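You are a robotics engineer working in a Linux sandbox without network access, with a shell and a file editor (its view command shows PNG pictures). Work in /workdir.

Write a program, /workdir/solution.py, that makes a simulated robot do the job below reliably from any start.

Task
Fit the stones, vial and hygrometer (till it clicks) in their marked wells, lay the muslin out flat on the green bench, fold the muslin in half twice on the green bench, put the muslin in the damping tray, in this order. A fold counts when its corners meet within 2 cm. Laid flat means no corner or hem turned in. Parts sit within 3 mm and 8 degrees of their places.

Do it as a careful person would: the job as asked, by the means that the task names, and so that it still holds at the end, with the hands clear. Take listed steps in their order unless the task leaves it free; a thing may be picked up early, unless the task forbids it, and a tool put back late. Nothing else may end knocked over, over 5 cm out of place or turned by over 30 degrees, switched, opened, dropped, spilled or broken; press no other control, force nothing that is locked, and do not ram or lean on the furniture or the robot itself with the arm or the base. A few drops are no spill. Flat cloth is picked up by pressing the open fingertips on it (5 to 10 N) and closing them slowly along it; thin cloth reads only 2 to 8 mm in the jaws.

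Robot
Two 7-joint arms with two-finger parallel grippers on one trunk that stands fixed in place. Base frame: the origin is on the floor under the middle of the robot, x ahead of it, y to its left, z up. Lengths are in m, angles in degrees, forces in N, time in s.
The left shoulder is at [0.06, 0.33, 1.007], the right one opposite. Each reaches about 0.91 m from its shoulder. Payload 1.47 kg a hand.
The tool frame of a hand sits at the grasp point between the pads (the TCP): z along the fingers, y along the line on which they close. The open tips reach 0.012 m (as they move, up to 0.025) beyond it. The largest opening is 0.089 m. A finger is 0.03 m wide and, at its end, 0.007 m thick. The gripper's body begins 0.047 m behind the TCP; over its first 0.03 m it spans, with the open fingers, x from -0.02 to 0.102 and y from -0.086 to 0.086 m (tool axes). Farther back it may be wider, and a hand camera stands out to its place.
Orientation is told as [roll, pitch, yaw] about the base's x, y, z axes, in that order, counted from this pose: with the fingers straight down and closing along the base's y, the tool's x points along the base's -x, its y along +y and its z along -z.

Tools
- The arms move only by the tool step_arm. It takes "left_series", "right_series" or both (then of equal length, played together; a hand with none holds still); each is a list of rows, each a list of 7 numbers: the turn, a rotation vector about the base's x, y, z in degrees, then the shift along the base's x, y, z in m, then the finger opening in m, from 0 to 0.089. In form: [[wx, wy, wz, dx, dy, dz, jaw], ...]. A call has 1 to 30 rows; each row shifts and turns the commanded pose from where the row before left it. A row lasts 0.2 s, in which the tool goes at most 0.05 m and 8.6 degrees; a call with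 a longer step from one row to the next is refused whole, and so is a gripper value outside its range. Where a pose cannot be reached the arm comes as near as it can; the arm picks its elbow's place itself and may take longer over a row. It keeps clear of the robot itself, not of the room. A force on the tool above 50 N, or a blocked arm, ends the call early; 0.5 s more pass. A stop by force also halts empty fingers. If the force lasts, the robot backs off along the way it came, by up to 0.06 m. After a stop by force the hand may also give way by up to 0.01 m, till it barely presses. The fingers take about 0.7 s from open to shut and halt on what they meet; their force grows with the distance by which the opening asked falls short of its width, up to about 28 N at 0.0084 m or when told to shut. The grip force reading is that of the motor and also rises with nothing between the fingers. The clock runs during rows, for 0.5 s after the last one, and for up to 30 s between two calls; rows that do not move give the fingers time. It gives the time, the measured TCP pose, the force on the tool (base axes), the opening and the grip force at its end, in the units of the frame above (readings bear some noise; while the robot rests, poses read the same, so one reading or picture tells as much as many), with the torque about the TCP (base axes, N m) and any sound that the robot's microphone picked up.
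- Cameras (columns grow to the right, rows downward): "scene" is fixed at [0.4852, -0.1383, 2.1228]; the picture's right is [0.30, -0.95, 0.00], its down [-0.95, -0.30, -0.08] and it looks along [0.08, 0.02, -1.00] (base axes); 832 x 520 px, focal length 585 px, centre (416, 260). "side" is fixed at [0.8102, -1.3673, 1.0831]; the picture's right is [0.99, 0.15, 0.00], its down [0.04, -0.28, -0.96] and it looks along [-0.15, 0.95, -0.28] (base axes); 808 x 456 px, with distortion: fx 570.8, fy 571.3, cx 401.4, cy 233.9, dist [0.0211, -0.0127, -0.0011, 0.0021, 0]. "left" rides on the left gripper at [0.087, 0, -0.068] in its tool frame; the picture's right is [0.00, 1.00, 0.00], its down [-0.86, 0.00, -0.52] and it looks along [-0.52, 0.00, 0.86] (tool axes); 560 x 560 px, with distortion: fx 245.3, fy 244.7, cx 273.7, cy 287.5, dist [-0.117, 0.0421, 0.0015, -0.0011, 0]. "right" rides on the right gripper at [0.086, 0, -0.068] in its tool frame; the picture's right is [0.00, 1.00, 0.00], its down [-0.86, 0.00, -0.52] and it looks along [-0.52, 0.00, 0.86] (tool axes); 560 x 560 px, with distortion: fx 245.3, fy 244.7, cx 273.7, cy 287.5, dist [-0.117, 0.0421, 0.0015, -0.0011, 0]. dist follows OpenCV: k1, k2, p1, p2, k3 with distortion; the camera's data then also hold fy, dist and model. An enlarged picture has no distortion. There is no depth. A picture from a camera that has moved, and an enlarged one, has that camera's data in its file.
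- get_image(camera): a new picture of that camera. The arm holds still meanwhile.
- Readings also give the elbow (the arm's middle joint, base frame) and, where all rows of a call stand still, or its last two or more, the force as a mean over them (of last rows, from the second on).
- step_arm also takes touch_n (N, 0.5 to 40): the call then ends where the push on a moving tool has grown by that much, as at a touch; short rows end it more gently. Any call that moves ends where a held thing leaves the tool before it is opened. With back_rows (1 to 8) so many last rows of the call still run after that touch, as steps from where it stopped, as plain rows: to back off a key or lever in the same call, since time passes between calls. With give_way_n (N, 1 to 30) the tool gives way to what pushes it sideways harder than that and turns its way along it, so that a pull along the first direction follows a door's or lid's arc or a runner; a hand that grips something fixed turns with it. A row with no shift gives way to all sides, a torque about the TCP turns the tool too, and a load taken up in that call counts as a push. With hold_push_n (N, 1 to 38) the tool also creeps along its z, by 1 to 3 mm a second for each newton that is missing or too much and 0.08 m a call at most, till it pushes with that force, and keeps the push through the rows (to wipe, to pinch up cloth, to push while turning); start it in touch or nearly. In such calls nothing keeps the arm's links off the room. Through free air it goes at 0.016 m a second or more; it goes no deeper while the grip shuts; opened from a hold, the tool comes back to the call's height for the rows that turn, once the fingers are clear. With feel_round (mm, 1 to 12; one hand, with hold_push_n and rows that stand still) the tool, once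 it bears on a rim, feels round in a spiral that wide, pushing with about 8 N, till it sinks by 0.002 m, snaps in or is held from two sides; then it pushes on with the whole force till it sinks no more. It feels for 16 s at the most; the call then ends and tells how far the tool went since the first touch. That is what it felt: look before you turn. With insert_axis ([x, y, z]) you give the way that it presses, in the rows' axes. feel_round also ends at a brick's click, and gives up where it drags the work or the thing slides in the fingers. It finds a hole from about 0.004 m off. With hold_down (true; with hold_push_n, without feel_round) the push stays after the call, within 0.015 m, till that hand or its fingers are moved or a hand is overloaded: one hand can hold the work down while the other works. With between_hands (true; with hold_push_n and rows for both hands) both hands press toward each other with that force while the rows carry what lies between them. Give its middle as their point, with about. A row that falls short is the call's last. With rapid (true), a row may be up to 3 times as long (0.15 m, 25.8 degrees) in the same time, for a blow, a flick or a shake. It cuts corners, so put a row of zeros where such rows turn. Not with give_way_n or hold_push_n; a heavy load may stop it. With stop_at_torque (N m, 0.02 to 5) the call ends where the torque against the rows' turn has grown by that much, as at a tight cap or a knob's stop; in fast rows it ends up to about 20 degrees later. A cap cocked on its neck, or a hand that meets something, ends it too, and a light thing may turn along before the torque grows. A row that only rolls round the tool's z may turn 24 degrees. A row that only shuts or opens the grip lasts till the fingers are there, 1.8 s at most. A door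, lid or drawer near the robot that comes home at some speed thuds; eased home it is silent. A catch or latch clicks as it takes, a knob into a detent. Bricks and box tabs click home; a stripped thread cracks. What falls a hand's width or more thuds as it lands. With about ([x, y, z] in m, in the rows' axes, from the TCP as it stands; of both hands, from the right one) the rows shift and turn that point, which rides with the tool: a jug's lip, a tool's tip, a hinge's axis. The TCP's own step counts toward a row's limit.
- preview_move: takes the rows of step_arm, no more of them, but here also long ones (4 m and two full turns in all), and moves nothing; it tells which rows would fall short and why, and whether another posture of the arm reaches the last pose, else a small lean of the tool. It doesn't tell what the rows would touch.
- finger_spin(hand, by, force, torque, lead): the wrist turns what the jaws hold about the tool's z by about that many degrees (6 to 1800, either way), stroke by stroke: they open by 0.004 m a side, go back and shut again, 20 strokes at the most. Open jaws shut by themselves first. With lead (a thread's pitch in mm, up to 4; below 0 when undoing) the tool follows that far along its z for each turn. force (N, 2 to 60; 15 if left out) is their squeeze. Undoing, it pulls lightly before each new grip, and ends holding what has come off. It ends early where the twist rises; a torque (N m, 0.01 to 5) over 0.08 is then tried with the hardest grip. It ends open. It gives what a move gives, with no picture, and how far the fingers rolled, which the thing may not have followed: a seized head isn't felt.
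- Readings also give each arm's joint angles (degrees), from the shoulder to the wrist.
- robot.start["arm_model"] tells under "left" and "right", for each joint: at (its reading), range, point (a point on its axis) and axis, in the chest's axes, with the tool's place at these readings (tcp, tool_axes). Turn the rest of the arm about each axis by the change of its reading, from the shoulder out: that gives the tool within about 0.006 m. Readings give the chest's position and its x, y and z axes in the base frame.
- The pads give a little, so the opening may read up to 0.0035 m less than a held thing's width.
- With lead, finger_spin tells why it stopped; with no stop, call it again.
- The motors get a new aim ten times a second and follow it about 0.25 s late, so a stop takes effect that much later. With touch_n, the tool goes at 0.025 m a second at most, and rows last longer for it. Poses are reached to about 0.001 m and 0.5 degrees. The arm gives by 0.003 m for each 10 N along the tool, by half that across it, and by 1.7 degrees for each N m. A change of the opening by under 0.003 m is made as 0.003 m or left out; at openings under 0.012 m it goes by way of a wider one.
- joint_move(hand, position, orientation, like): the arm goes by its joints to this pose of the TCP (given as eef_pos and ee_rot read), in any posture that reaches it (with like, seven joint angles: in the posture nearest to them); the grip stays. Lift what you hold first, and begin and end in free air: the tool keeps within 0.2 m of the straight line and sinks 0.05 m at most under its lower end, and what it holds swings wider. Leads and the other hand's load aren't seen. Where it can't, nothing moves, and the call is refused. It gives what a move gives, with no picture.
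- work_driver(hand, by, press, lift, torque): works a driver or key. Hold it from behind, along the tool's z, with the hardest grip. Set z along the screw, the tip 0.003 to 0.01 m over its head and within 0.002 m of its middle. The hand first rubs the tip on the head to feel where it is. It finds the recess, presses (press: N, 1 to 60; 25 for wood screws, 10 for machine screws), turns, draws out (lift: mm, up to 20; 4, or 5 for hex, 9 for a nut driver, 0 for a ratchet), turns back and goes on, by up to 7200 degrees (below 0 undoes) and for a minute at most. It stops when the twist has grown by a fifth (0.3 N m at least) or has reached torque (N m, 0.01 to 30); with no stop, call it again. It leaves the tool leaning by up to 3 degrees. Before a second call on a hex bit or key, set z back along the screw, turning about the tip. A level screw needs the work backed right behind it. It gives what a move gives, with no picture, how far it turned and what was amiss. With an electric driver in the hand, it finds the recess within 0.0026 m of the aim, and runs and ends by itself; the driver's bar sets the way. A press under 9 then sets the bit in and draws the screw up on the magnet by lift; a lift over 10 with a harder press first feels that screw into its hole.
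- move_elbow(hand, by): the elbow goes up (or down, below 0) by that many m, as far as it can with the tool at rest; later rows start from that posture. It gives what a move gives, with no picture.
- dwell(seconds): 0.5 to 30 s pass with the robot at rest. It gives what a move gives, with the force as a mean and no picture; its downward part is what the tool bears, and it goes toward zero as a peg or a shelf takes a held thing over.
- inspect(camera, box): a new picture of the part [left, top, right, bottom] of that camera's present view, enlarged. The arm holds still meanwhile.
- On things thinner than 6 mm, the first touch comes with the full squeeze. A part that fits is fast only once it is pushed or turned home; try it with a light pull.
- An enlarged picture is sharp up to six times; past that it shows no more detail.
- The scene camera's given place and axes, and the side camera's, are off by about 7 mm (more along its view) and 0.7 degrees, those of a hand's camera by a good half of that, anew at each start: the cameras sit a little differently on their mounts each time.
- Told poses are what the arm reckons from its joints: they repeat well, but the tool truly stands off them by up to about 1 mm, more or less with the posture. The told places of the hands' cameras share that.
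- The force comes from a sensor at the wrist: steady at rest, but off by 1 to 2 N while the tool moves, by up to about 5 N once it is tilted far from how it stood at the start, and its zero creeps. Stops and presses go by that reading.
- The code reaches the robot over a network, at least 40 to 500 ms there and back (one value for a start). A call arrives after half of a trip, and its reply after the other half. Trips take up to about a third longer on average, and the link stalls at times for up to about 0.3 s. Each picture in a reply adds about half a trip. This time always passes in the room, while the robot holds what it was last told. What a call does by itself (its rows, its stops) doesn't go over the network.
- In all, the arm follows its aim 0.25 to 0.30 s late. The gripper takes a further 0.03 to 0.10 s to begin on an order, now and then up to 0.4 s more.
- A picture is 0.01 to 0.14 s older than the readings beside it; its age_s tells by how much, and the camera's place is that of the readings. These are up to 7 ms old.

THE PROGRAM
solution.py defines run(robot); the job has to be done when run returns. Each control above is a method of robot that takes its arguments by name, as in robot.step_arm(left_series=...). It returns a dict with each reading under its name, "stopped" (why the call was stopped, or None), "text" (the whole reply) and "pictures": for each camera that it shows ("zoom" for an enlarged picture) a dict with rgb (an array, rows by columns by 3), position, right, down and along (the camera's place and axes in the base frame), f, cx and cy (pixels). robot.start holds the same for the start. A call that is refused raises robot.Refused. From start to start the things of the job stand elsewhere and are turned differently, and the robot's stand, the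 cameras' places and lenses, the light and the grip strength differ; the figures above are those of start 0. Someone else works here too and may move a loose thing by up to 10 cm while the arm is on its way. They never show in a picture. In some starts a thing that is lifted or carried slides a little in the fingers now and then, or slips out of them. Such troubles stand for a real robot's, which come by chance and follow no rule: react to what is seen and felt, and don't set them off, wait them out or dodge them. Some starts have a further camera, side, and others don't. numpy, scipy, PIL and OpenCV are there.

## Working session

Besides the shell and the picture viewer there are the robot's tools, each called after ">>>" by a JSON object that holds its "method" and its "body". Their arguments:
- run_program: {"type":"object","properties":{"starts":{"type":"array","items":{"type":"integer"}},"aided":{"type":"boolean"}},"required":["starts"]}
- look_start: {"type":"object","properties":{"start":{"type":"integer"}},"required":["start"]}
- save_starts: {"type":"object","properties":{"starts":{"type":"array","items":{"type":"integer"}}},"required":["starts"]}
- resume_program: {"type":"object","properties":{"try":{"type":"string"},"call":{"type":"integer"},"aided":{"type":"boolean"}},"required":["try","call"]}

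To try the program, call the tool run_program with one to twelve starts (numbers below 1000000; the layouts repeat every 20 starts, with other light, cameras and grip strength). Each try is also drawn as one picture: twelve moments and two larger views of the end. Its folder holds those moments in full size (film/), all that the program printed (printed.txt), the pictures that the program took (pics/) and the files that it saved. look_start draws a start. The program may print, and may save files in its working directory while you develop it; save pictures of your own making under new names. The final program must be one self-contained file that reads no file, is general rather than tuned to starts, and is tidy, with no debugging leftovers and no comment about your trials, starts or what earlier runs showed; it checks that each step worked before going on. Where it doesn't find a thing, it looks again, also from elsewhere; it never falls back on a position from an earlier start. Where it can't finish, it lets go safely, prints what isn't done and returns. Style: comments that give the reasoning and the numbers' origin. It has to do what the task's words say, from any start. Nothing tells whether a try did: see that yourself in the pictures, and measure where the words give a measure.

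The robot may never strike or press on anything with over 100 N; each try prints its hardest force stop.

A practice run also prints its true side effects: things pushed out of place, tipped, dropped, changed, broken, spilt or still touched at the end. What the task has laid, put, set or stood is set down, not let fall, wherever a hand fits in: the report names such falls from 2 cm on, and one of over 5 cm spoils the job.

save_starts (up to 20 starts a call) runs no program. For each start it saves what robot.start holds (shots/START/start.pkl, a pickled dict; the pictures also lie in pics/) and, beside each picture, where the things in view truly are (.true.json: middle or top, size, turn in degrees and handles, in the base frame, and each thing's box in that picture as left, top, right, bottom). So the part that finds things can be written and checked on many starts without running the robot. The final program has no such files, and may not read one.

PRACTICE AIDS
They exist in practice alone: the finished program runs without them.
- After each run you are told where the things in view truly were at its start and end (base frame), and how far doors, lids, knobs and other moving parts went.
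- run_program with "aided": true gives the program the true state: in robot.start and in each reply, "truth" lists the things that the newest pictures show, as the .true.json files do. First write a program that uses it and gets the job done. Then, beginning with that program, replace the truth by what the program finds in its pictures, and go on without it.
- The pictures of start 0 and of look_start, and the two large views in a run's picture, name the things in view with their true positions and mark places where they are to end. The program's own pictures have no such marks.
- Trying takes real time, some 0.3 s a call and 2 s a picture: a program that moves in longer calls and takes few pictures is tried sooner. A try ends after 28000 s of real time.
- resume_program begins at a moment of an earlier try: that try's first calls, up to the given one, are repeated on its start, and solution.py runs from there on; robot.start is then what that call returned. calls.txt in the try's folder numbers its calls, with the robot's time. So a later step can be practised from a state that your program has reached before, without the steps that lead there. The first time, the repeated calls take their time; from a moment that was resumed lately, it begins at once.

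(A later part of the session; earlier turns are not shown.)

```bash
cd /workdir; cat src/h_cloth.py; cat dev/z9.py
```

```text
# ---------------------------------------------------------------- handling the muslin

PARKED = {'left': Pose([0.40, 0.50, 1.0], 180, jaw=OPEN), 'right': Pose([0.40, -0.50, 1.0], 180, jaw=OPEN)}
LET_GO_Z = 0.762                # the shut fingertips are then 7 mm over the bench


class Pinch:
    """Both fingertips land on the cloth, `jaw` apart about `middle`, and raise a pleat as they
    close. With `draw`, the finger that `way` points to stands still and the other comes to it."""

    def __init__(self, hand, middle, way, jaw, draw=True, lean=(0, 0)):
        self.hand, self.middle, self.way, self.jaw = hand, np.array(middle, float), unit(way), jaw
        self.draw, self.lean, self.floor, self.yaw = draw, lean, BENCH_Z, None

    @property
    def pleat(self):
        return self.middle + self.draw * self.jaw / 2 * self.way

    def pose(self, above):
        """The fingertips so far above the cloth. The hand leans only about the line on which it
        closes, so that both tips come down together."""
        shoulder, across = SHOULDER[self.hand][:2], left_of(self.way)
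        farthest = max(self.middle, self.pleat, key=lambda xy: length(xy - shoulder))
        across = across if across @ (farthest - shoulder) > 0 else -across
        pose = leaned(self.hand, Pose([*farthest, 0.76 + above], self.yaw or 0, self.lean, self.jaw), across, most=30)
        z = pose.axes[:, 2]
        tips = at_height(self.middle, self.floor + 0.002 + above + 0.015 * length(z[:2]))
        return pose.but(p=tips - tip_length(self.jaw) * z)

    def way_now(self, pose):
        return toward(heading(self.way) + pose.yaw - self.yaw)


def apart(a, b):
    """Distance between two convex outlines (or lines) that don't cross."""
    return min(-depth_in(one, p) for one, two in ((a, b), (b, a)) for p in two)


def footprint(xy, yaw):
    """What a gripper and its camera cover, seen from above."""
    return xy + np.array([[0.04, -0.09], [0.04, 0.09], [-0.125, 0.09], [-0.125, -0.09]]) @ toward(np.array([yaw, yaw + 90]))


class Handler:
    """Sees, pinches, carries and lets go of the muslin. It is worked on between the tray and the
    bench's left edge, about the line y = middle."""

    def __init__(self, place):
        self.place, self.arms, self.eyes = place, place.arms, place.eyes
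        # Nearer than 0.30 m the arms would meet the trunk.
        self.near = max(place.bench[:, 0].min() + 0.04, 0.30)
        # The vial stands as high as the gripper's body comes down, which reaches 0.125 m out.
        self.vial = place.tray.well(3)
        low, high = max(place.tray.outline(0.04)[:, 1].max(), self.vial[1] + 0.115), place.bench[:, 1].max() - 0.02
        self.middle, self.room = min((low + high) / 2, max(0.1, low + 0.21)), high - low
        self.expected, self.doubted, self.misses, self.holding = None, None, 0, []
        print('band', round(low, 3), round(high, 3), 'middle', round(self.middle, 3), 'near', round(self.near, 3))  #DEV

    def risen(self, hand, z):
        now = self.arms.cmd[hand]
        return leaned(hand, now.but(z=max(now.z, z)))

    def travel(self, goals):
        """The hands rise and go to their goals. A hand without one makes room, unless it holds the cloth."""
        free = [hand for hand in HANDS if all(pinch.hand != hand for pinch in self.holding)]
        goals = {hand: goals.get(hand, [PARKED[hand]]) for hand in free}
        for _ in range(2):
            if not self.arms.go({hand: [self.risen(hand, 0.86)] + goals[hand] for hand in free}, step=0.048):
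                return True
            self.arms.go({hand: self.risen(hand, 1.0) for hand in free})
            for hand in free:
                self.arms.unwind(hand)
        return False

    def look_at(self, hand, xy):
        """Takes the camera 0.5 m above xy, but no farther out than the arm can hold it upright."""
        out = xy - SHOULDER[hand][:2]
        camera = at_height(SHOULDER[hand][:2] + unit(out) * np.clip(length(out), 0.42, 0.56), BENCH_Z + 0.5)
        self.travel({hand: [self.eyes.pose_to_see(hand, camera, at_height(xy, BENCH_Z))]})
        for each in HANDS:
            self.arms.unwind(each)

    def blob(self, view, plan):
        found = plan.outlines(cloth_mask(self.place, plan, view)[0])
        return found[0] if found and area(found[0]) > 0.004 else None

    def search(self):
        """Looks for the muslin in wide views, over one part of the bench after another."""
        plan = Map(self.place.bench.mean(0), 0.75, 0.003)
        for hand, x, y in (('left', 0.55, 0.25), ('right', 0.55, -0.05), ('left', 0.75, 0.1), ('right', 0.7, -0.4)):
            self.look_at(hand, np.array([x, y]))
            outline = self.blob(self.eyes.look(hand), plan)
            if outline is not None:
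                return outline.mean(0)
        raise Failed('the muslin was not found on the bench')

    def look(self):
        """The muslin, seen whole. The right camera is the better measured one."""
        for _ in range(5):
            xy = self.search() if self.expected is None else self.expected
            hand = 'left' if xy[1] > self.middle + 0.1 else 'right'
            self.look_at(hand, xy)
            # This part of the picture is free of the fingers.
            view = self.eyes.look(hand, [100, 10, 450, 360])
            outline = self.blob(view, Map(xy, 0.4, 0.001))
            self.expected = None if outline is None else (outline.min(0) + outline.max(0)) / 2
            if outline is not None and view.holds(view.pixel(at_height(outline, CLOTH_Z)), 6).all():
                sheet = Sheet(outline)
                report(self, view, sheet)  #DEV
                return sheet
            print('   look again')  #DEV
        raise Failed('the muslin could not be seen whole')

    def shift_seen(self, hand, sheet, xy, half):
        """How far the sheet lies off where it was seen, by a close look round xy; None if it has moved."""
        near, wide = Map(xy, half, 0.001), Map(xy, half + 0.02, 0.001)
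        mask, shown = cloth_mask(self.place, near, self.eyes.zoom(hand, at_height(xy, CLOTH_Z), 1.2 * half))
        seen, known = (np.where(m, 1, -1).astype(np.float32) for m in (mask, wide.region(sheet.outline)))
        agree = cv2.matchTemplate(known, seen * shown, cv2.TM_CCORR) / max(shown.sum(), 1)
        shifts = 0.02 - 0.001 * np.indices(agree.shape)[::-1].reshape(2, -1).T
        # Along a straight hem any shift fits; the smallest is taken.
        best = np.argmax(agree.ravel() - 2 * length(shifts))
        print('   shift', hand, (shifts[best] * 1e3).round(), agree.ravel()[best].round(2))  #DEV
        return shifts[best] if agree.ravel()[best] > 0.75 and length(shifts[best]) < 0.017 else None

    def arrange(self, pinches):
        """Chooses the yaws. Returns whether the hands reach and keep clear of the tray and each other."""
        for pinch in pinches:
            pinch.floor = self.place.tray.floor_at(pinch.middle)
            room = depth_in(self.place.tray.outline(), pinch.middle)
            if (spare_reach(pinch.hand, pinch.pose(0.06)) < 0.018 or length(pinch.middle - self.vial) < 0.11
                    or abs(room) < 0.035 or pinch.floor == STRIP_Z or pinch.middle[0] < 0.25):
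                return False
        if len(pinches) == 1:
            pinch, = pinches
            pinch.yaw = self.arms.wrist_yaw(pinch.hand, pinch.middle, heading(pinch.way) + 90,
                                            near=azimuth(pinch.hand, pinch.middle) + 180)
            return True
        left, right = pinches
        turn = wrap(90 - heading(left.pleat - right.pleat))
        if abs(turn) > 105 or apart(*(np.array([SHOULDER[p.hand][:2], p.pleat]) for p in pinches)) < 0.12:
            return False
        options = []
        for pinch, side in zip(pinches, (1, -1)):
            # The wrist has to hold the yaw here, and all along the way on which the cloth is laid.
            later = [azimuth(pinch.hand, [x, self.middle + side * y]) - turn for x in (0.3, 0.75) for y in (0.08, 0.2)]
            stops = [azimuth(pinch.hand, pinch.middle), *later]
            yaws = heading(pinch.way) + 90 + 180 * np.arange(-2, 4)
            options.append(yaws[(yaws > max(stops) + 10) & (yaws < min(stops) + 350)])

        def room(yaws):
            return min(apart(footprint(left.pleat, yaws[0]), footprint(right.pleat, yaws[1])), 0.1)

        yaws = max(itertools.product(*options), key=lambda y: room(y) - 1e-5 * sum(abs(np.array(y) - 180)), default=None)
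        if yaws is None or room(yaws) < 0.025:
            return False
        left.yaw, right.yaw = yaws
        return True

    def land(self, pinches, sheet, half=0.06, press=True):
        """Sets the fingertips on the cloth, or just over it. Returns False if it isn't where it was seen."""
        arms = self.arms
        if not self.travel({p.hand: [p.pose(0.14).but(jaw=OPEN), p.pose(0.06).but(jaw=OPEN)] for p in pinches}):
            return False
        for pinch in pinches if sheet else []:
            shift = self.shift_seen(pinch.hand, sheet, pinch.middle, half)
            if shift is not None:
                pinch.middle += shift
            elif self.doubted is None or length(self.doubted - sheet.centre) > 0.01:
                # A tall heap looks different from near by. If it is seen here again, it has not moved.
                self.doubted = sheet.centre
                return False
        arms.go({p.hand: [p.pose(0.04), p.pose(0.012)] for p in pinches}, step=0.02)
        return not press or all(arms.touch_down(p.hand, p.pose(-0.01).z) for p in pinches)

    def pinch(self, pinches, sheet, widths=(0.0013, OPEN), half=0.06, press=True, lift=0.03):
        """Pinches and lifts by 3 cm. Returns whether all hold; if not, all that is held is let go.
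        A ridge that already stands is taken 12 mm up, for a fingertip that grazed the flat cloth
        would drag one side in."""
        arms, more = self.arms, self.misses % 3
        for pinch in pinches:
            # After a miss the fingers take in more cloth, farther from its edge.
            pinch.jaw += 0.01 * more
            pinch.middle += 0.009 * more * pinch.draw * pinch.way
        if not self.land(pinches, sheet, half, press):
            self.let_go(smooth=True)
            return False
        paths = {}
        for pinch in pinches:
            pose, drawn = arms.cmd[pinch.hand], pinch.pleat - pinch.middle
            jaws = [pinch.jaw] * 3 + [*np.linspace(pinch.jaw, 0.014, 7)[1:], 0, 0]
            paths[pinch.hand] = [pose.but(jaw=jaw, xy=pose.xy + (1 - jaw / pinch.jaw) * drawn) for jaw in jaws]
        arms.play(paths, **({'hold_push_n': 8 + more} if press else {}))
        arms.go({p.hand: arms.cmd[p.hand].but(z=arms.cmd[p.hand].z + lift) for p in pinches})
        print('   widths', [arms.width(p.hand) for p in pinches], [p.middle.round(3).tolist() for p in pinches], [round(p.yaw) for p in pinches])  #DEV
        held = all(widths[0] < arms.width(p.hand) < widths[1] for p in pinches)
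        self.misses, self.holding = 0 if held else self.misses + 1, self.holding + pinches
        if not held:
            self.let_go(smooth=True)
        return held

    def carry(self, stations, **options):
        """Moves through the stations (a pose for each hand). If the cloth slips from a hand or an
        arm is stopped, what is still held is set down in the middle. Returns whether all went well."""
        arms, pinches = self.arms, self.holding
        stopped = arms.go({p.hand: [leaned(p.hand, each[p.hand]) for each in stations] for p in pinches}, **options)
        if not stopped and all(arms.width(p.hand) > 0.0005 for p in pinches):
            return True
        print('   LOST', stopped, [arms.width(p.hand) for p in pinches])  #DEV
        middle = np.mean([arms.cmd[p.hand].xy for p in pinches], 0)
        over = {p.hand: arms.cmd[p.hand].but(xy=arms.cmd[p.hand].xy - middle + [0.5, self.middle], lean=(0, 0),
                                             z=max(arms.cmd[p.hand].z, 1.0)) for p in pinches}
        arms.go({hand: [arms.cmd[hand].but(z=pose.z), leaned(hand, pose), leaned(hand, pose.but(z=0.78))]
                 for hand, pose in over.items()}, step=0.03)
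        self.let_go()
        self.expected = None
        return False

    def let_go(self, smooth=False, then=None):
        """Opens as the pinch closed, backward. To smooth, the fingertips press meanwhile and so
        spread the pleat, whose crease would stay otherwise; `then` is a last stroke for each hand."""
        arms, paths, pinches, self.holding = self.arms, {}, self.holding, []
        if not pinches:
            return
        for pinch in pinches:
            if smooth:
                arms.touch_down(pinch.hand, pinch.floor + 0.015, force=2.5)
            pose = arms.cmd[pinch.hand]
            back = -pinch.way_now(pose) * pinch.draw / 2
            path = [pose] * (2 if smooth else 0) + [pose.but(jaw=jaw, xy=pose.xy + jaw * back)
                                          for jaw in np.linspace(0.014, pinch.jaw + 0.004, 6)]
            if then:
                path += [path[-1].but(xy=path[-1].xy + part * then[pinch.hand]) for part in np.linspace(0.2, 1, 5)]
            paths[pinch.hand] = path
        arms.play(paths, **({'hold_push_n': 4} if smooth else {}))
        arms.go({p.hand: self.risen(p.hand, 0.82) for p in pinches}, step=0.02)
def true_corners(place):
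    return np.array(truth_of(place, cams=('left', 'right', 'scene'))['own_corners'])
mm = lambda a: (np.asarray(a) * 1e3).round().astype(int).tolist()

def take(place, handler, strip, lift=0.015, offset=0.02, jaw=0.045, lean=20, phases=()):
    arms = place.arms
    near, right, far, left = middles_of(strip); line = unit(far - near); across = left_of(line)
    first = Pinch('right', near + offset * line, across, jaw, draw=False, lean=lean * line)
    second = Pinch('left', far - 0.028 * line, across, 0.06, draw=False, lean=-15 * line)
    planned = first.middle.copy()
    assert handler.arrange([first]) and handler.arrange([second])
    first.yaw = second.yaw = 180 + heading(line)
    C0 = true_corners(place); order = np.lexsort((C0[:, 2], C0[:, 1] < strip.centre[1]))
    place.order = order[[3, 2, 0, 1]]
    def moved(tag):
        shot(place, 'left', tag, 0.055, at_height(second.middle, 0.75))
        C = true_corners(place); print('DRAWN', tag.ljust(10), mm(((C - C0)[:, :2] @ across * -np.sign((C0[:, :2] - strip.centre) @ across))[order]), arms.width('left'), arms.width('right'))
    assert handler.pinch([first], strip, (0.0005, OPEN), half=0.12, lift=lift)
    second.middle += first.middle - planned
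    assert handler.land([second], None, press=False); moved('placed')
    for draw, guide, rise, up in phases:
        second.middle -= draw * line; second.jaw = guide
        arms.go({'right': arms.cmd['right'].but(xy=arms.cmd['right'].xy - draw * line, z=arms.cmd['right'].z + rise), 'left': second.pose(up)}, step=0.005); moved('g%.0f' % (guide * 1e3))
    pose = arms.cmd['left']
    arms.play({'left': [pose.but(jaw=j) for j in (0.013, 0, 0)]}); moved('shut')
    handler.holding.append(second)
    arms.go({h: arms.cmd[h].but(z=0.79) for h in HANDS}); moved('lifted'); sheet_out('ridge', 6)
    return length(left - right) / 2

def state(place, tag):
    C = true_corners(place)[place.order[::-1]]
    print('STATE', tag.ljust(12), 'x', mm(C[:, 0] - C[:, 0].max()), 'y', mm(C[:, 1] - C[:, 1].max()), 'z', mm(C[:, 2] - 0.73), 'spread', mm(max(length(a - b) for a, b in itertools.combinations(C, 2))))

def run(robot):
    import traceback
    try:
        place, handler = resumed(robot)
        arms = place.arms; folder = Folder(handler); strip = handler.look()
        hanging = take(place, handler, strip, **ARGS)
        carry = handler.carry
        def hooked(stations, **o):
            r = carry(stations, **o); state(place, 'carried'); snap(place, 'left', 'c', [180, 200, 400, 420]); return r
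        handler.carry = hooked
        folder.lay_doubled(hanging); state(place, 'end'); shot(place, 'right', 'end', 0.12, at_height(handler.expected, 0.735)); sheet_out('ridge', 6)
    except Exception:
        print(traceback.format_exc())
```

```bash
cd /workdir; cat src/i_flatten.py src/k_run.py src/g_sheet.py
```

```text
# ---------------------------------------------------------------- laying the muslin out

ROUNDS = 70
ROUNDS = 32  #DEV


def hem_pinch(hand, sheet, corner, way, inward, deeper=0.0):
    """Along the hem that runs from the corner that way, the fingers' edge flush with it and the outer
    pad 8 mm from the other hem. This pleat can be spread flat again, and tucks no hem under."""
    way = unit(way)
    inward = left_of(way) * np.sign(cross(way, inward))
    along, across = (sheet.outline - corner) @ way, (sheet.outline - corner) @ inward
    hem = np.median(np.r_[0, across[(abs(along - 0.033) < 0.02) & (abs(across) < 0.04)]]) + deeper
    side = np.median(np.r_[0, along[(abs(across - hem - 0.016) < 0.008) & (abs(along) < 0.06)]])
    return Pinch(hand, corner + (side + 0.029) * way + (hem + 0.013) * inward, way, 0.042)


def hem_pinches(sheet, left, right, deeper=0.0):
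    return [hem_pinch('left', sheet, left, right - left, sheet.centre - left, deeper),
            hem_pinch('right', sheet, right, left - right, sheet.centre - right, deeper)]


def tip_pinch(hand, sheet, tip, partner):
    """A clean corner is taken by the hem that leads toward the partner, any other tip along its middle."""
    if tip.score > 0.45:
        return hem_pinch(hand, sheet, tip.p, *sorted(tip.hems, key=lambda hem: hem @ (tip.p - partner)))
    return Pinch(hand, tip.p + 0.043 * tip.inward, tip.inward, 0.05)


class Flattener:
    """Hung from two points and dragged onto the bench, the muslin shows its true corners at the
    trailing end. Once two neighbouring corners are held, it comes down flat."""

    def __init__(self, handler):
        self.handler, self.arms, self.random = handler, handler.arms, np.random.default_rng(0)
        self.remember(np.zeros(2), [])

    def remember(self, ahead, ends, turned_over=False):
        """The way of the last drag, and the tips that were held: their places and how they were trusted."""
        self.ahead, self.ends, self.turned_over = ahead, ends, turned_over
        self.wiped, self.curled = [], None

    def earlier(self, tip):
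        return [trust for xy, trust in self.ends if length(xy - tip.p) < 0.09]

    def trust(self, sheet, tip):
        """How likely the tip is a true corner: by its shape, and because it was held as one or hung lowest."""
        lowest = self.ahead.any() and ((tip.p - sheet.outline) @ self.ahead).max() < 0.02 and tip.angle < 130
        return tip.score + (1 - tip.score) * max(0.5 * lowest, 0.6 * max(self.earlier(tip), default=0))

    def drag_out(self, sheet, merit):
        """One hand lifts the muslin clear by the tip of most merit that it reaches, and drags it out
        aslant, into reach of both hands."""
        handler, arms = self.handler, self.arms
        tips = sorted(sheet.corners, key=merit, reverse=True)
        options = [(tip_pinch(hand, sheet, tip, sheet.centre), tip.score) for hand in HANDS for tip in tips]
        options += [(Pinch(hand, sheet.outline.mean(0), way, 0.04), 0) for hand in HANDS for way in np.eye(2)]
        pinch, trust = next((option for option in options if handler.arrange([option[0]])), (None, 0))
        if pinch is None:
            raise Failed('the muslin is out of reach')
        if not handler.pinch([pinch], sheet):
            return
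        hand, held = pinch.hand, arms.cmd[pinch.hand]
        side = 1 if hand == 'left' else -1
        first = np.array([handler.near + 0.09, handler.middle - side * 0.17])
        last = np.array([handler.near + 0.34, handler.middle + side * 0.19])
        yaw = np.clip(held.yaw, azimuth(hand, last) + 60, azimuth(hand, last) + 300)
        top, end = Pose([*first, 1.22], yaw), Pose([*last, LET_GO_Z + 0.003], yaw)
        # Out of the tray it goes straight up, so as not to sweep over the vial.
        lifted = held.but(z=1.15 if pinch.floor == BAY_Z else 0.88)
        self.remember(np.zeros(2), [])
        if handler.carry([{hand: lifted}, {hand: top}], rest=2) and handler.carry([{hand: end}], step=0.035):
            handler.let_go(smooth=pinch.draw and trust > 0.45)
            handler.expected = (first + last) / 2
            self.remember(unit(last - first), [(last, trust)])
        note('one')  #DEV

    def lay(self, pinches, sheet, trusts, on_hem, turn_over=False):
        """Hangs the muslin from both hands, draws it taut and lays it down."""
        handler, arms = self.handler, self.arms
        if not handler.pinch(pinches, sheet):
            return
        held = {hand: arms.cmd[hand] for hand in HANDS}
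        line = held['left'].xy - held['right'].xy
        upper_face_stays = 1 if cross(line, sheet.outline.mean(0) - held['right'].xy) > 0 else -1
        ahead = np.array([-upper_face_stays if turn_over else upper_face_stays, 0.0])
        turn = wrap(90 - heading(line))

        def station(xy, z, span, part=1.0):
            half = toward(heading(line) + part * turn) * span / 2
            return {hand: leaned(hand, Pose([*(xy + side * half), z], held[hand].yaw + part * turn), way=(1, 0))
                    for hand, side in zip(HANDS, (1, -1))}

        taken, here, slack = held['right'].xy + line / 2, np.array([0.5, handler.middle]), length(line) - 0.012
        self.remember(np.zeros(2), [])
        rising = [station(taken + part * (here - taken), 0.85 + 0.28 * part, slack, part) for part in (0.33, 0.67, 1)]
        if not handler.carry([{hand: held[hand].but(z=0.85) for hand in HANDS}] + rising):
            return
        arms.go(station(here, 1.13, max(slack, min(0.42, handler.room - 0.04))), step=0.005, touch_n=2.5)
        span = length(arms.cmd['left'].xy - arms.cmd['right'].xy) - 0.006
        print('   span', round(span, 3), [arms.width(h) for h in HANDS])  #DEV
        # Held by a hem, the muslin hangs by its other side; the pleats take 0.1 m of the held one.
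        touch = BENCH_Z - 0.004 + SIDES[int(span + 0.1 < SIDES.mean())] - 0.03 * turn_over
        # The lower hem meets the bench on a shallow slope, so that it trails and no corner buckles
        # under. The way is 0.43 m long, so that its end drags the whole cloth straight.
        start = np.array([0.30 if ahead[0] > 0 else max(handler.near + 0.04, 0.33) + 0.43, handler.middle])
        way = [(0, touch + 0.012), (0.13, touch - 0.018), (0.37, 0.80), (0.42, 0.778), (0.43, LET_GO_Z + 0.012 * turn_over)]
        if (handler.carry([station(start, 1.13, span)], rest=2)
                and handler.carry([station(start + x * ahead, z, span) for x, z in way], step=0.03)):
            ends = [(arms.cmd[hand].xy + [0, side * 0.04], trust) for hand, side, trust in zip(HANDS, (1, -1), trusts)]
            strokes = {hand: 0.01 * ahead + [0, side * 0.015] for hand, side in zip(HANDS, (1, -1))}
            handler.let_go(smooth=on_hem and not turn_over, then=strokes if on_hem and not turn_over else None)
            handler.expected = start + 0.25 * ahead
            self.remember(ahead, ends, turn_over)
        note('flip' if turn_over else 'quart' if on_hem and abs(turn) > 60 else 'hem' if on_hem else 'rough', '>' if ahead[0] > 0 else '<')  #DEV

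    def lay_by_tips(self, sheet):
        """Lays the muslin by the two tips most likely to be neighbouring corners, if the hands reach any."""
        options = []
        for a, b in itertools.permutations(sheet.corners, 2):
            distance, way = length(b.p - a.p), unit(b.p - a.p)
            if distance < 0.2 or way[1] > 0.25:
                continue
            inward = left_of(way) * np.sign(cross(way, sheet.centre - a.p))
            on_hem = (sheet.open > 0.55 and 0.27 < distance < 0.37
                      and min(a.inward @ unit(inward + way), b.inward @ unit(inward - way)) > 0.88)
            trusts = [self.trust(sheet, a), self.trust(sheet, b)]
            # Tips farther apart than a side is long are the ends of a diagonal, and would give a triangle.
            # The same two tips as before would give the same shape.
            score = (sum(trusts) + 2 * np.prod(trusts) * np.exp(-((distance - 0.33) / 0.04) ** 2) + 0.4 * on_hem
                     - (distance > 0.365) - bool(self.earlier(a) and self.earlier(b))
                     + min(distance, 0.3) - 0.2 * way[1] + self.random.normal(0, 0.05))
            pinches = (hem_pinches(sheet, a.p, b.p) if on_hem
                       else [tip_pinch('left', sheet, a, b.p), tip_pinch('right', sheet, b, a.p)])
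            options.append((score, pinches, trusts, on_hem))
        for _, pinches, trusts, on_hem in sorted(options, key=lambda option: -option[0]):
            if self.handler.arrange(pinches):
                print('   trusts', np.round(trusts, 2))  #DEV
                self.lay(pinches, sheet, trusts, on_hem)
                return True
        return False

    def trailing_first(self, sheet):
        """The indices of the frame's corners, in the order of the last drag."""
        return np.argsort(sheet.frame @ (self.ahead if self.ahead.any() else [1, 0]))

    def lay_by_hem(self, sheet, mends):
        """Lays the nearly flat muslin anew. What is turned in at the hem that hangs lowest falls half
        open, and comes down flat if it was on top. If it was underneath, the muslin has to be turned
        over; that leaves the held hem folded back, so the other one is held next."""
        order = self.trailing_first(sheet)
        trailing, leading, beside = order[:2], order[2:], np.argsort(sheet.frame[:, 1])[:2]
        near, right, far, left = middles_of(sheet)
        depth, width = length(far - near), length(left - right)
        short = depth + width < SIDES.sum() - 0.012
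        plans = [(trailing, False), (leading, False)]
        if not self.turned_over:
            if sheet.turned_in[trailing].any() or short and not sheet.turned_in.any() and mends % 2:
                plans.insert(0, (leading, True))
            # A side hem hangs lowest only after a quarter turn.
            if short and width < min(depth + 0.015, 0.345) and mends - self.quartered > 2:
                plans.insert(0, (beside, False))
        for ends, turn_over in plans:
            corners = sorted(sheet.frame[ends], key=lambda p: -p[0] if ends is beside else -p[1])
            pinches = hem_pinches(sheet, *corners, deeper=0.03 * turn_over)
            if self.handler.arrange(pinches):
                self.quartered = mends if ends is beside else self.quartered
                self.lay(pinches, sheet, [1, 1], True, turn_over)
                return True
            print('   NOHEM', ends is beside, turn_over)  #DEV
        return False

    def stroke(self, sheet, start, inward, moves):
        """Sets the inner fingertip down at `start` and presses through the moves: how far that finger
        has come outward, the opening, and the tilt in degrees. Tilted below 0 the hand bears on the
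        inner fingertip alone, above 0 on the outer one. Returns the hand, if it has done so."""
        handler, arms = self.handler, self.arms
        _, first_jaw, first_tilt = moves[0]
        for hand in HANDS if start[1] > handler.middle - 0.05 else HANDS[::-1]:
            pinch = Pinch(hand, start - first_jaw / 2 * inward, inward, first_jaw, lean=first_tilt * inward)
            if handler.arrange([pinch]):
                if not handler.land([pinch], sheet, half=0.08):
                    return None
                pose = arms.cmd[hand]
                arms.play({hand: [pose] + [pose.but(jaw=jaw, xy=pose.xy - (slid + (jaw - first_jaw) / 2) * inward,
                                                    lean=pose.lean + (tilt - first_tilt) * inward)
                                           for slid, jaw, tilt in moves]}, hold_push_n=8)
                arms.go({hand: handler.risen(hand, 0.86)}, step=0.025)
                return hand
        return None

    def wipe(self, sheet, index, press=False):
        """One fingertip holds the cloth down while the other skims outward over a corner and opens
        what is folded onto it. To press, the hand rocks onto the outer fingertip every 8 mm, which
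        drives out the ripples."""
        corner = sheet.frame[index]
        hems = np.array([unit(sheet.frame[k] - corner) for k in (index - 1, index - 3)])
        tip = sheet.outline[np.argmin(length(sheet.outline - corner))]
        inward = unit(hems.sum(0) if press else np.maximum(hems @ (tip - corner), 0.001) @ hems)
        self.wiped.append((corner, sheet.gaps[index]))
        moves = [(0, jaw, tilt) for jaw in (0, *np.linspace(0.012, 0.08, 10))
                 for tilt in ((-1, 2, 2, -1, -1) if press and 0.04 < jaw < 0.07 else (-1,))]
        note('P' if press else 'w', '%s%s' % ('nf'[int(corner[0] > sheet.centre[0])], 'rl'[int(corner[1] > sheet.centre[1])]))  #DEV
        return self.stroke(sheet, corner + 0.012 * hems.sum(0) + 0.058 * inward, inward, moves)

    def curls_up(self, hand, corner, inward):
        """Whether the corner's tip stands over 5 mm high, by two close pictures from 0.09 m apart, or
        leans back so that its last 8 mm cover twice the area of a right angle's."""
        arms, plan, seen = self.arms, Map(corner, 0.06, 0.0005), []
        pose = arms.cmd[hand].but(xy=corner + 0.03 * inward, z=0.86, lean=(0, 0), jaw=OPEN)
        for aside in (0, 0.09):
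            arms.go({hand: leaned(hand, pose.but(xy=pose.xy + aside * toward(pose.yaw)))})
            view = self.handler.eyes.zoom(hand, at_height(corner, CLOTH_Z), 0.07)
            cloth = plan.places[cloth_mask(self.handler.place, plan, view)[0]]
            if not len(cloth):
                return False
            depth = cloth @ inward - np.min(cloth @ inward)
            tip = cloth[depth < 0.001].mean(0)
            seen.append((tip, (view.at[:2] - tip) / (view.at[2] - CLOTH_Z), np.sum(depth < 0.008) * (plan.cell / 0.008) ** 2))
        (first, slope, blunt), (second, slope_2, blunt_2) = seen
        height = (second - first) @ (slope - slope_2) / length(slope - slope_2) ** 2
        print('   tip h%.0f blunt %.2f %.2f' % (height * 1e3, blunt, blunt_2), true_tip(self.handler, corner, second + height * slope_2))  #DEV
        return height > 0.005 or max(blunt, blunt_2) > 2

    def iron(self, sheet, index):
        """Presses the ripples out toward the corner. Returns whether it curls up afterwards."""
        hand, corner = self.wipe(sheet, index, press=True), sheet.frame[index]
        return bool(hand) and self.curls_up(hand, corner, unit(sheet.centre - corner))

    def bend_back(self, sheet, index):
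        """A crease that curls a corner up yields only if it is bent the other way. So the outer
        fingertip smooths the corner down and holds its last 5 mm, while the inner one comes to
        24 mm from it, pushes up a pleat between them and draws it flat again."""
        corner, wide, span = sheet.frame[index], 0.052, 0.024
        inward = unit(sheet.centre - corner)
        held = [(wide, 2), (wide, 5), (wide, 8), *((jaw, 8) for jaw in np.linspace(wide, span, 4)), (span, 4), (span, 0)]
        held += [(jaw, 0) for jaw in (span, (span + 0.012) / 2, 0.012, 0, 0, 0.014, (span + 0.014) / 2, span)]
        moves = [(0, jaw, -2) for jaw in np.linspace(0.024, wide, 5)] + [(wide - jaw, jaw, tilt) for jaw, tilt in held]
        note('T')  #DEV
        self.stroke(sheet, corner + (wide + 0.005) * inward, inward, moves)

    def straighten(self, sheet, corner):
        """Bends a curled corner back and irons it, up to three times."""
        for _ in range(3):
            self.bend_back(sheet, sheet.nearest(corner))
            sheet = self.handler.look()
            if not self.iron(sheet, sheet.nearest(corner)):
                return
            sheet = self.handler.look()

    def touch_up(self, sheet):
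        """Wipes over the worst corner that looks drawn in, as long as that helps."""
        for index in np.argsort(-sheet.gaps - sheet.turned_in):
            corner, gap = sheet.frame[index], sheet.gaps[index]
            in_vain = any(length(p - corner) < 0.1 and before < gap + 0.003 for p, before in self.wiped)
            if (gap > 0.008 or sheet.turned_in[index]) and not in_vain and self.wipe(sheet, index):
                return True
        return False

    def unfold(self, tail):
        """A folded muslin opens only if it is lifted by a true corner; these lie toward `tail`."""
        sheet = self.handler.look()
        self.remember(np.zeros(2), [])
        if sheet.open < 0.6:
            self.drag_out(sheet, lambda tip: tip.p @ tail)

    def run(self, rounds):
        """Works till the muslin lies flat, and returns it as seen then."""
        best, stalls, mends, self.quartered = 0.0, 0, 0, -2
        for _ in rounds:
            sheet = self.handler.look()
            if self.curled is None and sheet.rippled:
                self.wiped = []
                self.curled = [corner for index, corner in enumerate(sheet.frame) if self.iron(sheet, index)]
                continue
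            if self.curled and sheet.shortfall < 0.018 and sheet.dent < 0.012:
                self.straighten(sheet, self.curled.pop())
                continue
            if self.curled is not None and sheet.flat:
                return sheet
            nearly = sheet.open > 0.92 and max(sheet.gaps.max(), sheet.shortfall) < 0.038 and sheet.dent < 0.016
            if nearly and self.touch_up(sheet):
                continue
            hem_trails = self.turned_over and sheet.open > 0.55
            if hem_trails and not self.wiped:
                # What lay underneath is on top now, and is wiped open before the fingers clamp it.
                for index in self.trailing_first(sheet)[:2]:
                    self.wipe(sheet, index)
                continue
            if (sheet.open > 0.8 or hem_trails) and self.lay_by_hem(sheet, mends):
                best, stalls, mends = 0.0, 0, mends + 1
                continue
            stalls = 0 if sheet.open > best + 0.04 else stalls + 1
            best = max(best, sheet.open)
            if stalls >= 3 or not self.lay_by_tips(sheet):
                # Where laying gains nothing, one hand shakes the folds up anew.
                self.drag_out(sheet, lambda tip: self.trust(sheet, tip) + self.random.normal(0, 0.15))
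                best, stalls = 0.0, 0
        raise Failed('the muslin would not lie flat')


# ---------------------------------------------------------------- the job

STEPS = ('fit the stones, the vial and the hygrometer', 'lay the muslin out flat', 'fold it twice', 'put it in the tray')


def withdraw(arms):
    """Sets down whatever a hand still holds, and takes both hands up, clear of the work."""
    for hand in HANDS:
        if arms.width(hand) > arms.cmd[hand].jaw + 0.001:
            arms.touch_down(hand, BENCH_Z + tip_length(0), step=0.01)
            arms.go({hand: arms.cmd[hand].but(jaw=min(arms.width(hand) + 0.02, OPEN))}, rest=2)
    arms.go({hand: leaned(hand, pose.but(z=max(pose.z, 0.95))) for hand, pose in arms.cmd.items()})


def run(robot):
    place, done = Workplace(robot), 0
    try:
        place.survey()
        place.calibrate()
        print('layout', layout(place))  #DEV
        Fitter(place).run()
        place.see_tray()
        handler = Handler(place)
        flattener, folder, rounds = Flattener(handler), Folder(handler), iter(range(ROUNDS))
        while True:
            done = 1
            sheet = flattener.run(rounds)
            done = 2
            packet = folder.fold_twice(sheet)
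            done = 3
            if packet is not None and folder.stow(packet):
                break
            # A fold that has not come out true, or has not stayed so, is made anew from the flat muslin.
            done = 1
            flattener.unfold(folder.tail)
    except (Failed, robot.Refused) as reason:
        print(f'Stopped: {reason}. Not done: {"; ".join(STEPS[done:])}.')
    except Exception: import traceback; print(traceback.format_exc())  #DEV
    withdraw(place.arms)


# ---------------------------------------------------------------- seeing the muslin

SIDES = np.array([0.331, 0.353])        # the muslin's two sides
CLOTH_Z = BENCH_Z + 0.002


def evenly(outline, step=0.001):
    """The outline, smoothed, running anticlockwise, with a point each millimetre."""
    line = ndimage.gaussian_filter1d(outline, 1.2, axis=0, mode='wrap')
    if np.sum(cross(line, np.roll(line, -1, 0))) < 0:
        line = line[::-1]
    line = np.vstack([line, line[:1]])
    way = np.r_[0, np.cumsum(length(np.diff(line, axis=0)))]
    return np.stack([np.interp(np.arange(0, way[-1], step), way, values) for values in line.T], -1)


def cloth_mask(place, plan, view):
    """Where the view shows the muslin, and where it could. The muslin looks 0.25 warmer than the
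    bench. So do the floor and the parts, which are left out, and the tray, which is 0.14 less yellow."""
    tray = place.tray
    z = CLOTH_Z + 0.01 * (tray.floor_at(plan.places.mean((0, 1))) == BAY_Z)
    warm, yellow, shown = plan.tints(view, z, 1.2, shade=1.3)
    shown &= ndimage.binary_erosion(plan.region(place.bench), iterations=int(0.006 / plan.cell))
    shown &= ~plan.region(tray.xy([0, WELL_V] + [0.135, 0.052] * SQUARE))
    mask = (shown & (warm > 0.12) & ((yellow > 0) | ~plan.region(tray.outline(0.03)))).astype(np.uint8)
    return cv2.morphologyEx(mask, cv2.MORPH_OPEN, np.ones((3, 3), np.uint8)) > 0, shown


class Corner:
    """A tip of the muslin's outline. `hems` point from it along the outline, backward and forward.
    The score is 1 for a sharp right angle between long straight hems, and less for a fold's end."""

    def __init__(self, outline, index):
        self.index, self.p, count = index, outline[index], len(outline)
        self.hems, middles, straight = [], [], []
        for way in (-1, 1):
            near = outline[(index + way * np.arange(4, 32)) % count]
            middles.append(near.mean(0))
            hem = np.linalg.svd(near - middles[-1])[2][0]
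            self.hems.append(hem * np.sign(hem @ (middles[-1] - self.p)))
            runs = (outline[(index + way * np.arange(3, k)) % count] for k in range(20, 90, 10))
            straight.append(sum(abs(cross(r - r[0], unit(r[-1] - r[0]))).max() < 0.0015 + 4e-5 * len(r) for r in runs))
        back, forth = self.hems
        self.angle = np.degrees(np.arccos(np.clip(back @ forth, -1, 1)))
        apex = middles[0] + back * cross(middles[1] - middles[0], forth) / (cross(back, forth) + 1e-9)
        self.blunt = length(outline[(index + np.arange(-8, 9)) % count] - apex).min()
        self.score = (np.exp(-((self.angle - 90) / 18) ** 2 - (max(self.blunt - 0.002, 0) / 0.003) ** 2)
                      * (0.45 + 0.55 * min(straight) / 7))
        self.inward = unit(outline[(index + np.arange(-45, 46)) % count].mean(0) - self.p)


def corners_of(outline):
    """The places where the outline turns left by more than 22 degrees within 14 mm."""
    before, after = outline - np.roll(outline, 14, 0), np.roll(outline, -14, 0) - outline
    turn = np.degrees(np.arctan2(cross(before, after), np.sum(before * after, 1)))
    peaks = (turn == ndimage.maximum_filter1d(turn, 41, mode='wrap')) & (turn > 22)
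    return [Corner(outline, index) for index in np.flatnonzero(peaks)]


def frame_of(outline):
    """The four points, anticlockwise, where the straight lines through the outline's sides meet."""
    box = cv2.boxPoints(cv2.minAreaRect(outline.astype(np.float32))).astype(float)
    box = box if cross(box[1] - box[0], box[2] - box[1]) > 0 else box[::-1]
    lines = []
    for start, end, opposite in zip(box, np.roll(box, -1, 0), np.roll(box, 1, 0)):
        way = unit(end - start)
        along, inward = (outline - start) @ way, (outline - start) @ left_of(way)
        side = (abs(along / length(end - start) - 0.5) < 0.36) & (inward < length(opposite - start) / 2)
        if side.sum() < 10:
            return box
        slope, offset = np.polyfit(along[side], inward[side], 1)
        lines.append((start + offset * left_of(way), way + slope * left_of(way)))
    return np.array([p + u * cross(q - p, v) / cross(u, v) for (p, u), (q, v) in zip(lines[-1:] + lines, lines)])


class Sheet:
    """The muslin as seen from above. `open` is the share of its area that shows. Of its frame,
    `gaps` tell how far the cloth stays short of each corner, `skews` how far its tip there is off
    a right angle, `dent` how far a side strays from its line, and `size` the lengths of the two
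    short and the two long sides."""

    def __init__(self, outline):
        self.outline = evenly(outline)
        self.open = area(self.outline) / SIDES.prod()
        self.corners, self.frame = corners_of(self.outline), frame_of(self.outline)
        self.centre = (self.outline.min(0) + self.outline.max(0)) / 2
        self.gaps = np.array([max(-depth_in(self.outline, p), 0) for p in self.frame])
        self.skews = np.array([min((abs(c.angle - 90) for c in self.corners if length(c.p - p) < 0.03), default=90)
                               for p in self.frame])
        self.dent = max((abs(depth_in(self.frame, p)) for p in self.outline[::3]
                         if length(self.frame - p).min() > 0.04), default=1.0)
        sides = length(np.roll(self.frame, -1, 0) - self.frame)
        self.size = np.array(sorted((sides[0::2], sides[1::2]), key=sum))

    @property
    def shortfall(self):
        return (SIDES - self.size.T).max()

    @property
    def turned_in(self):
        """For each corner: even the smallest tip that can be tucked in blunts it by over 20 degrees."""
        return (self.gaps > 0.012) | (self.skews > 19)

    def nearest(self, corner):
        return int(np.argmin(length(self.frame - corner)))

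    @property
    def rippled(self):
        """All four corners show, and the rest may be no more than ripples that draw the hems in."""
        return self.skews.max() <= 19 and self.gaps.max() < 0.018 and self.dent < 0.016 and self.shortfall < 0.028

    @property
    def flat(self):
        """Ripples take up to 13 mm off a side; a hem that is turned in takes more."""
        return not self.turned_in.any() and self.dent <= 0.01 and self.shortfall <= 0.0135


def middles_of(sheet):
    """The middles of the sheet's near, right, far and left side."""
    middles = (sheet.frame + np.roll(sheet.frame, -1, 0)) / 2
    return np.roll(middles, -np.argmin(middles[:, 0]), 0)
```

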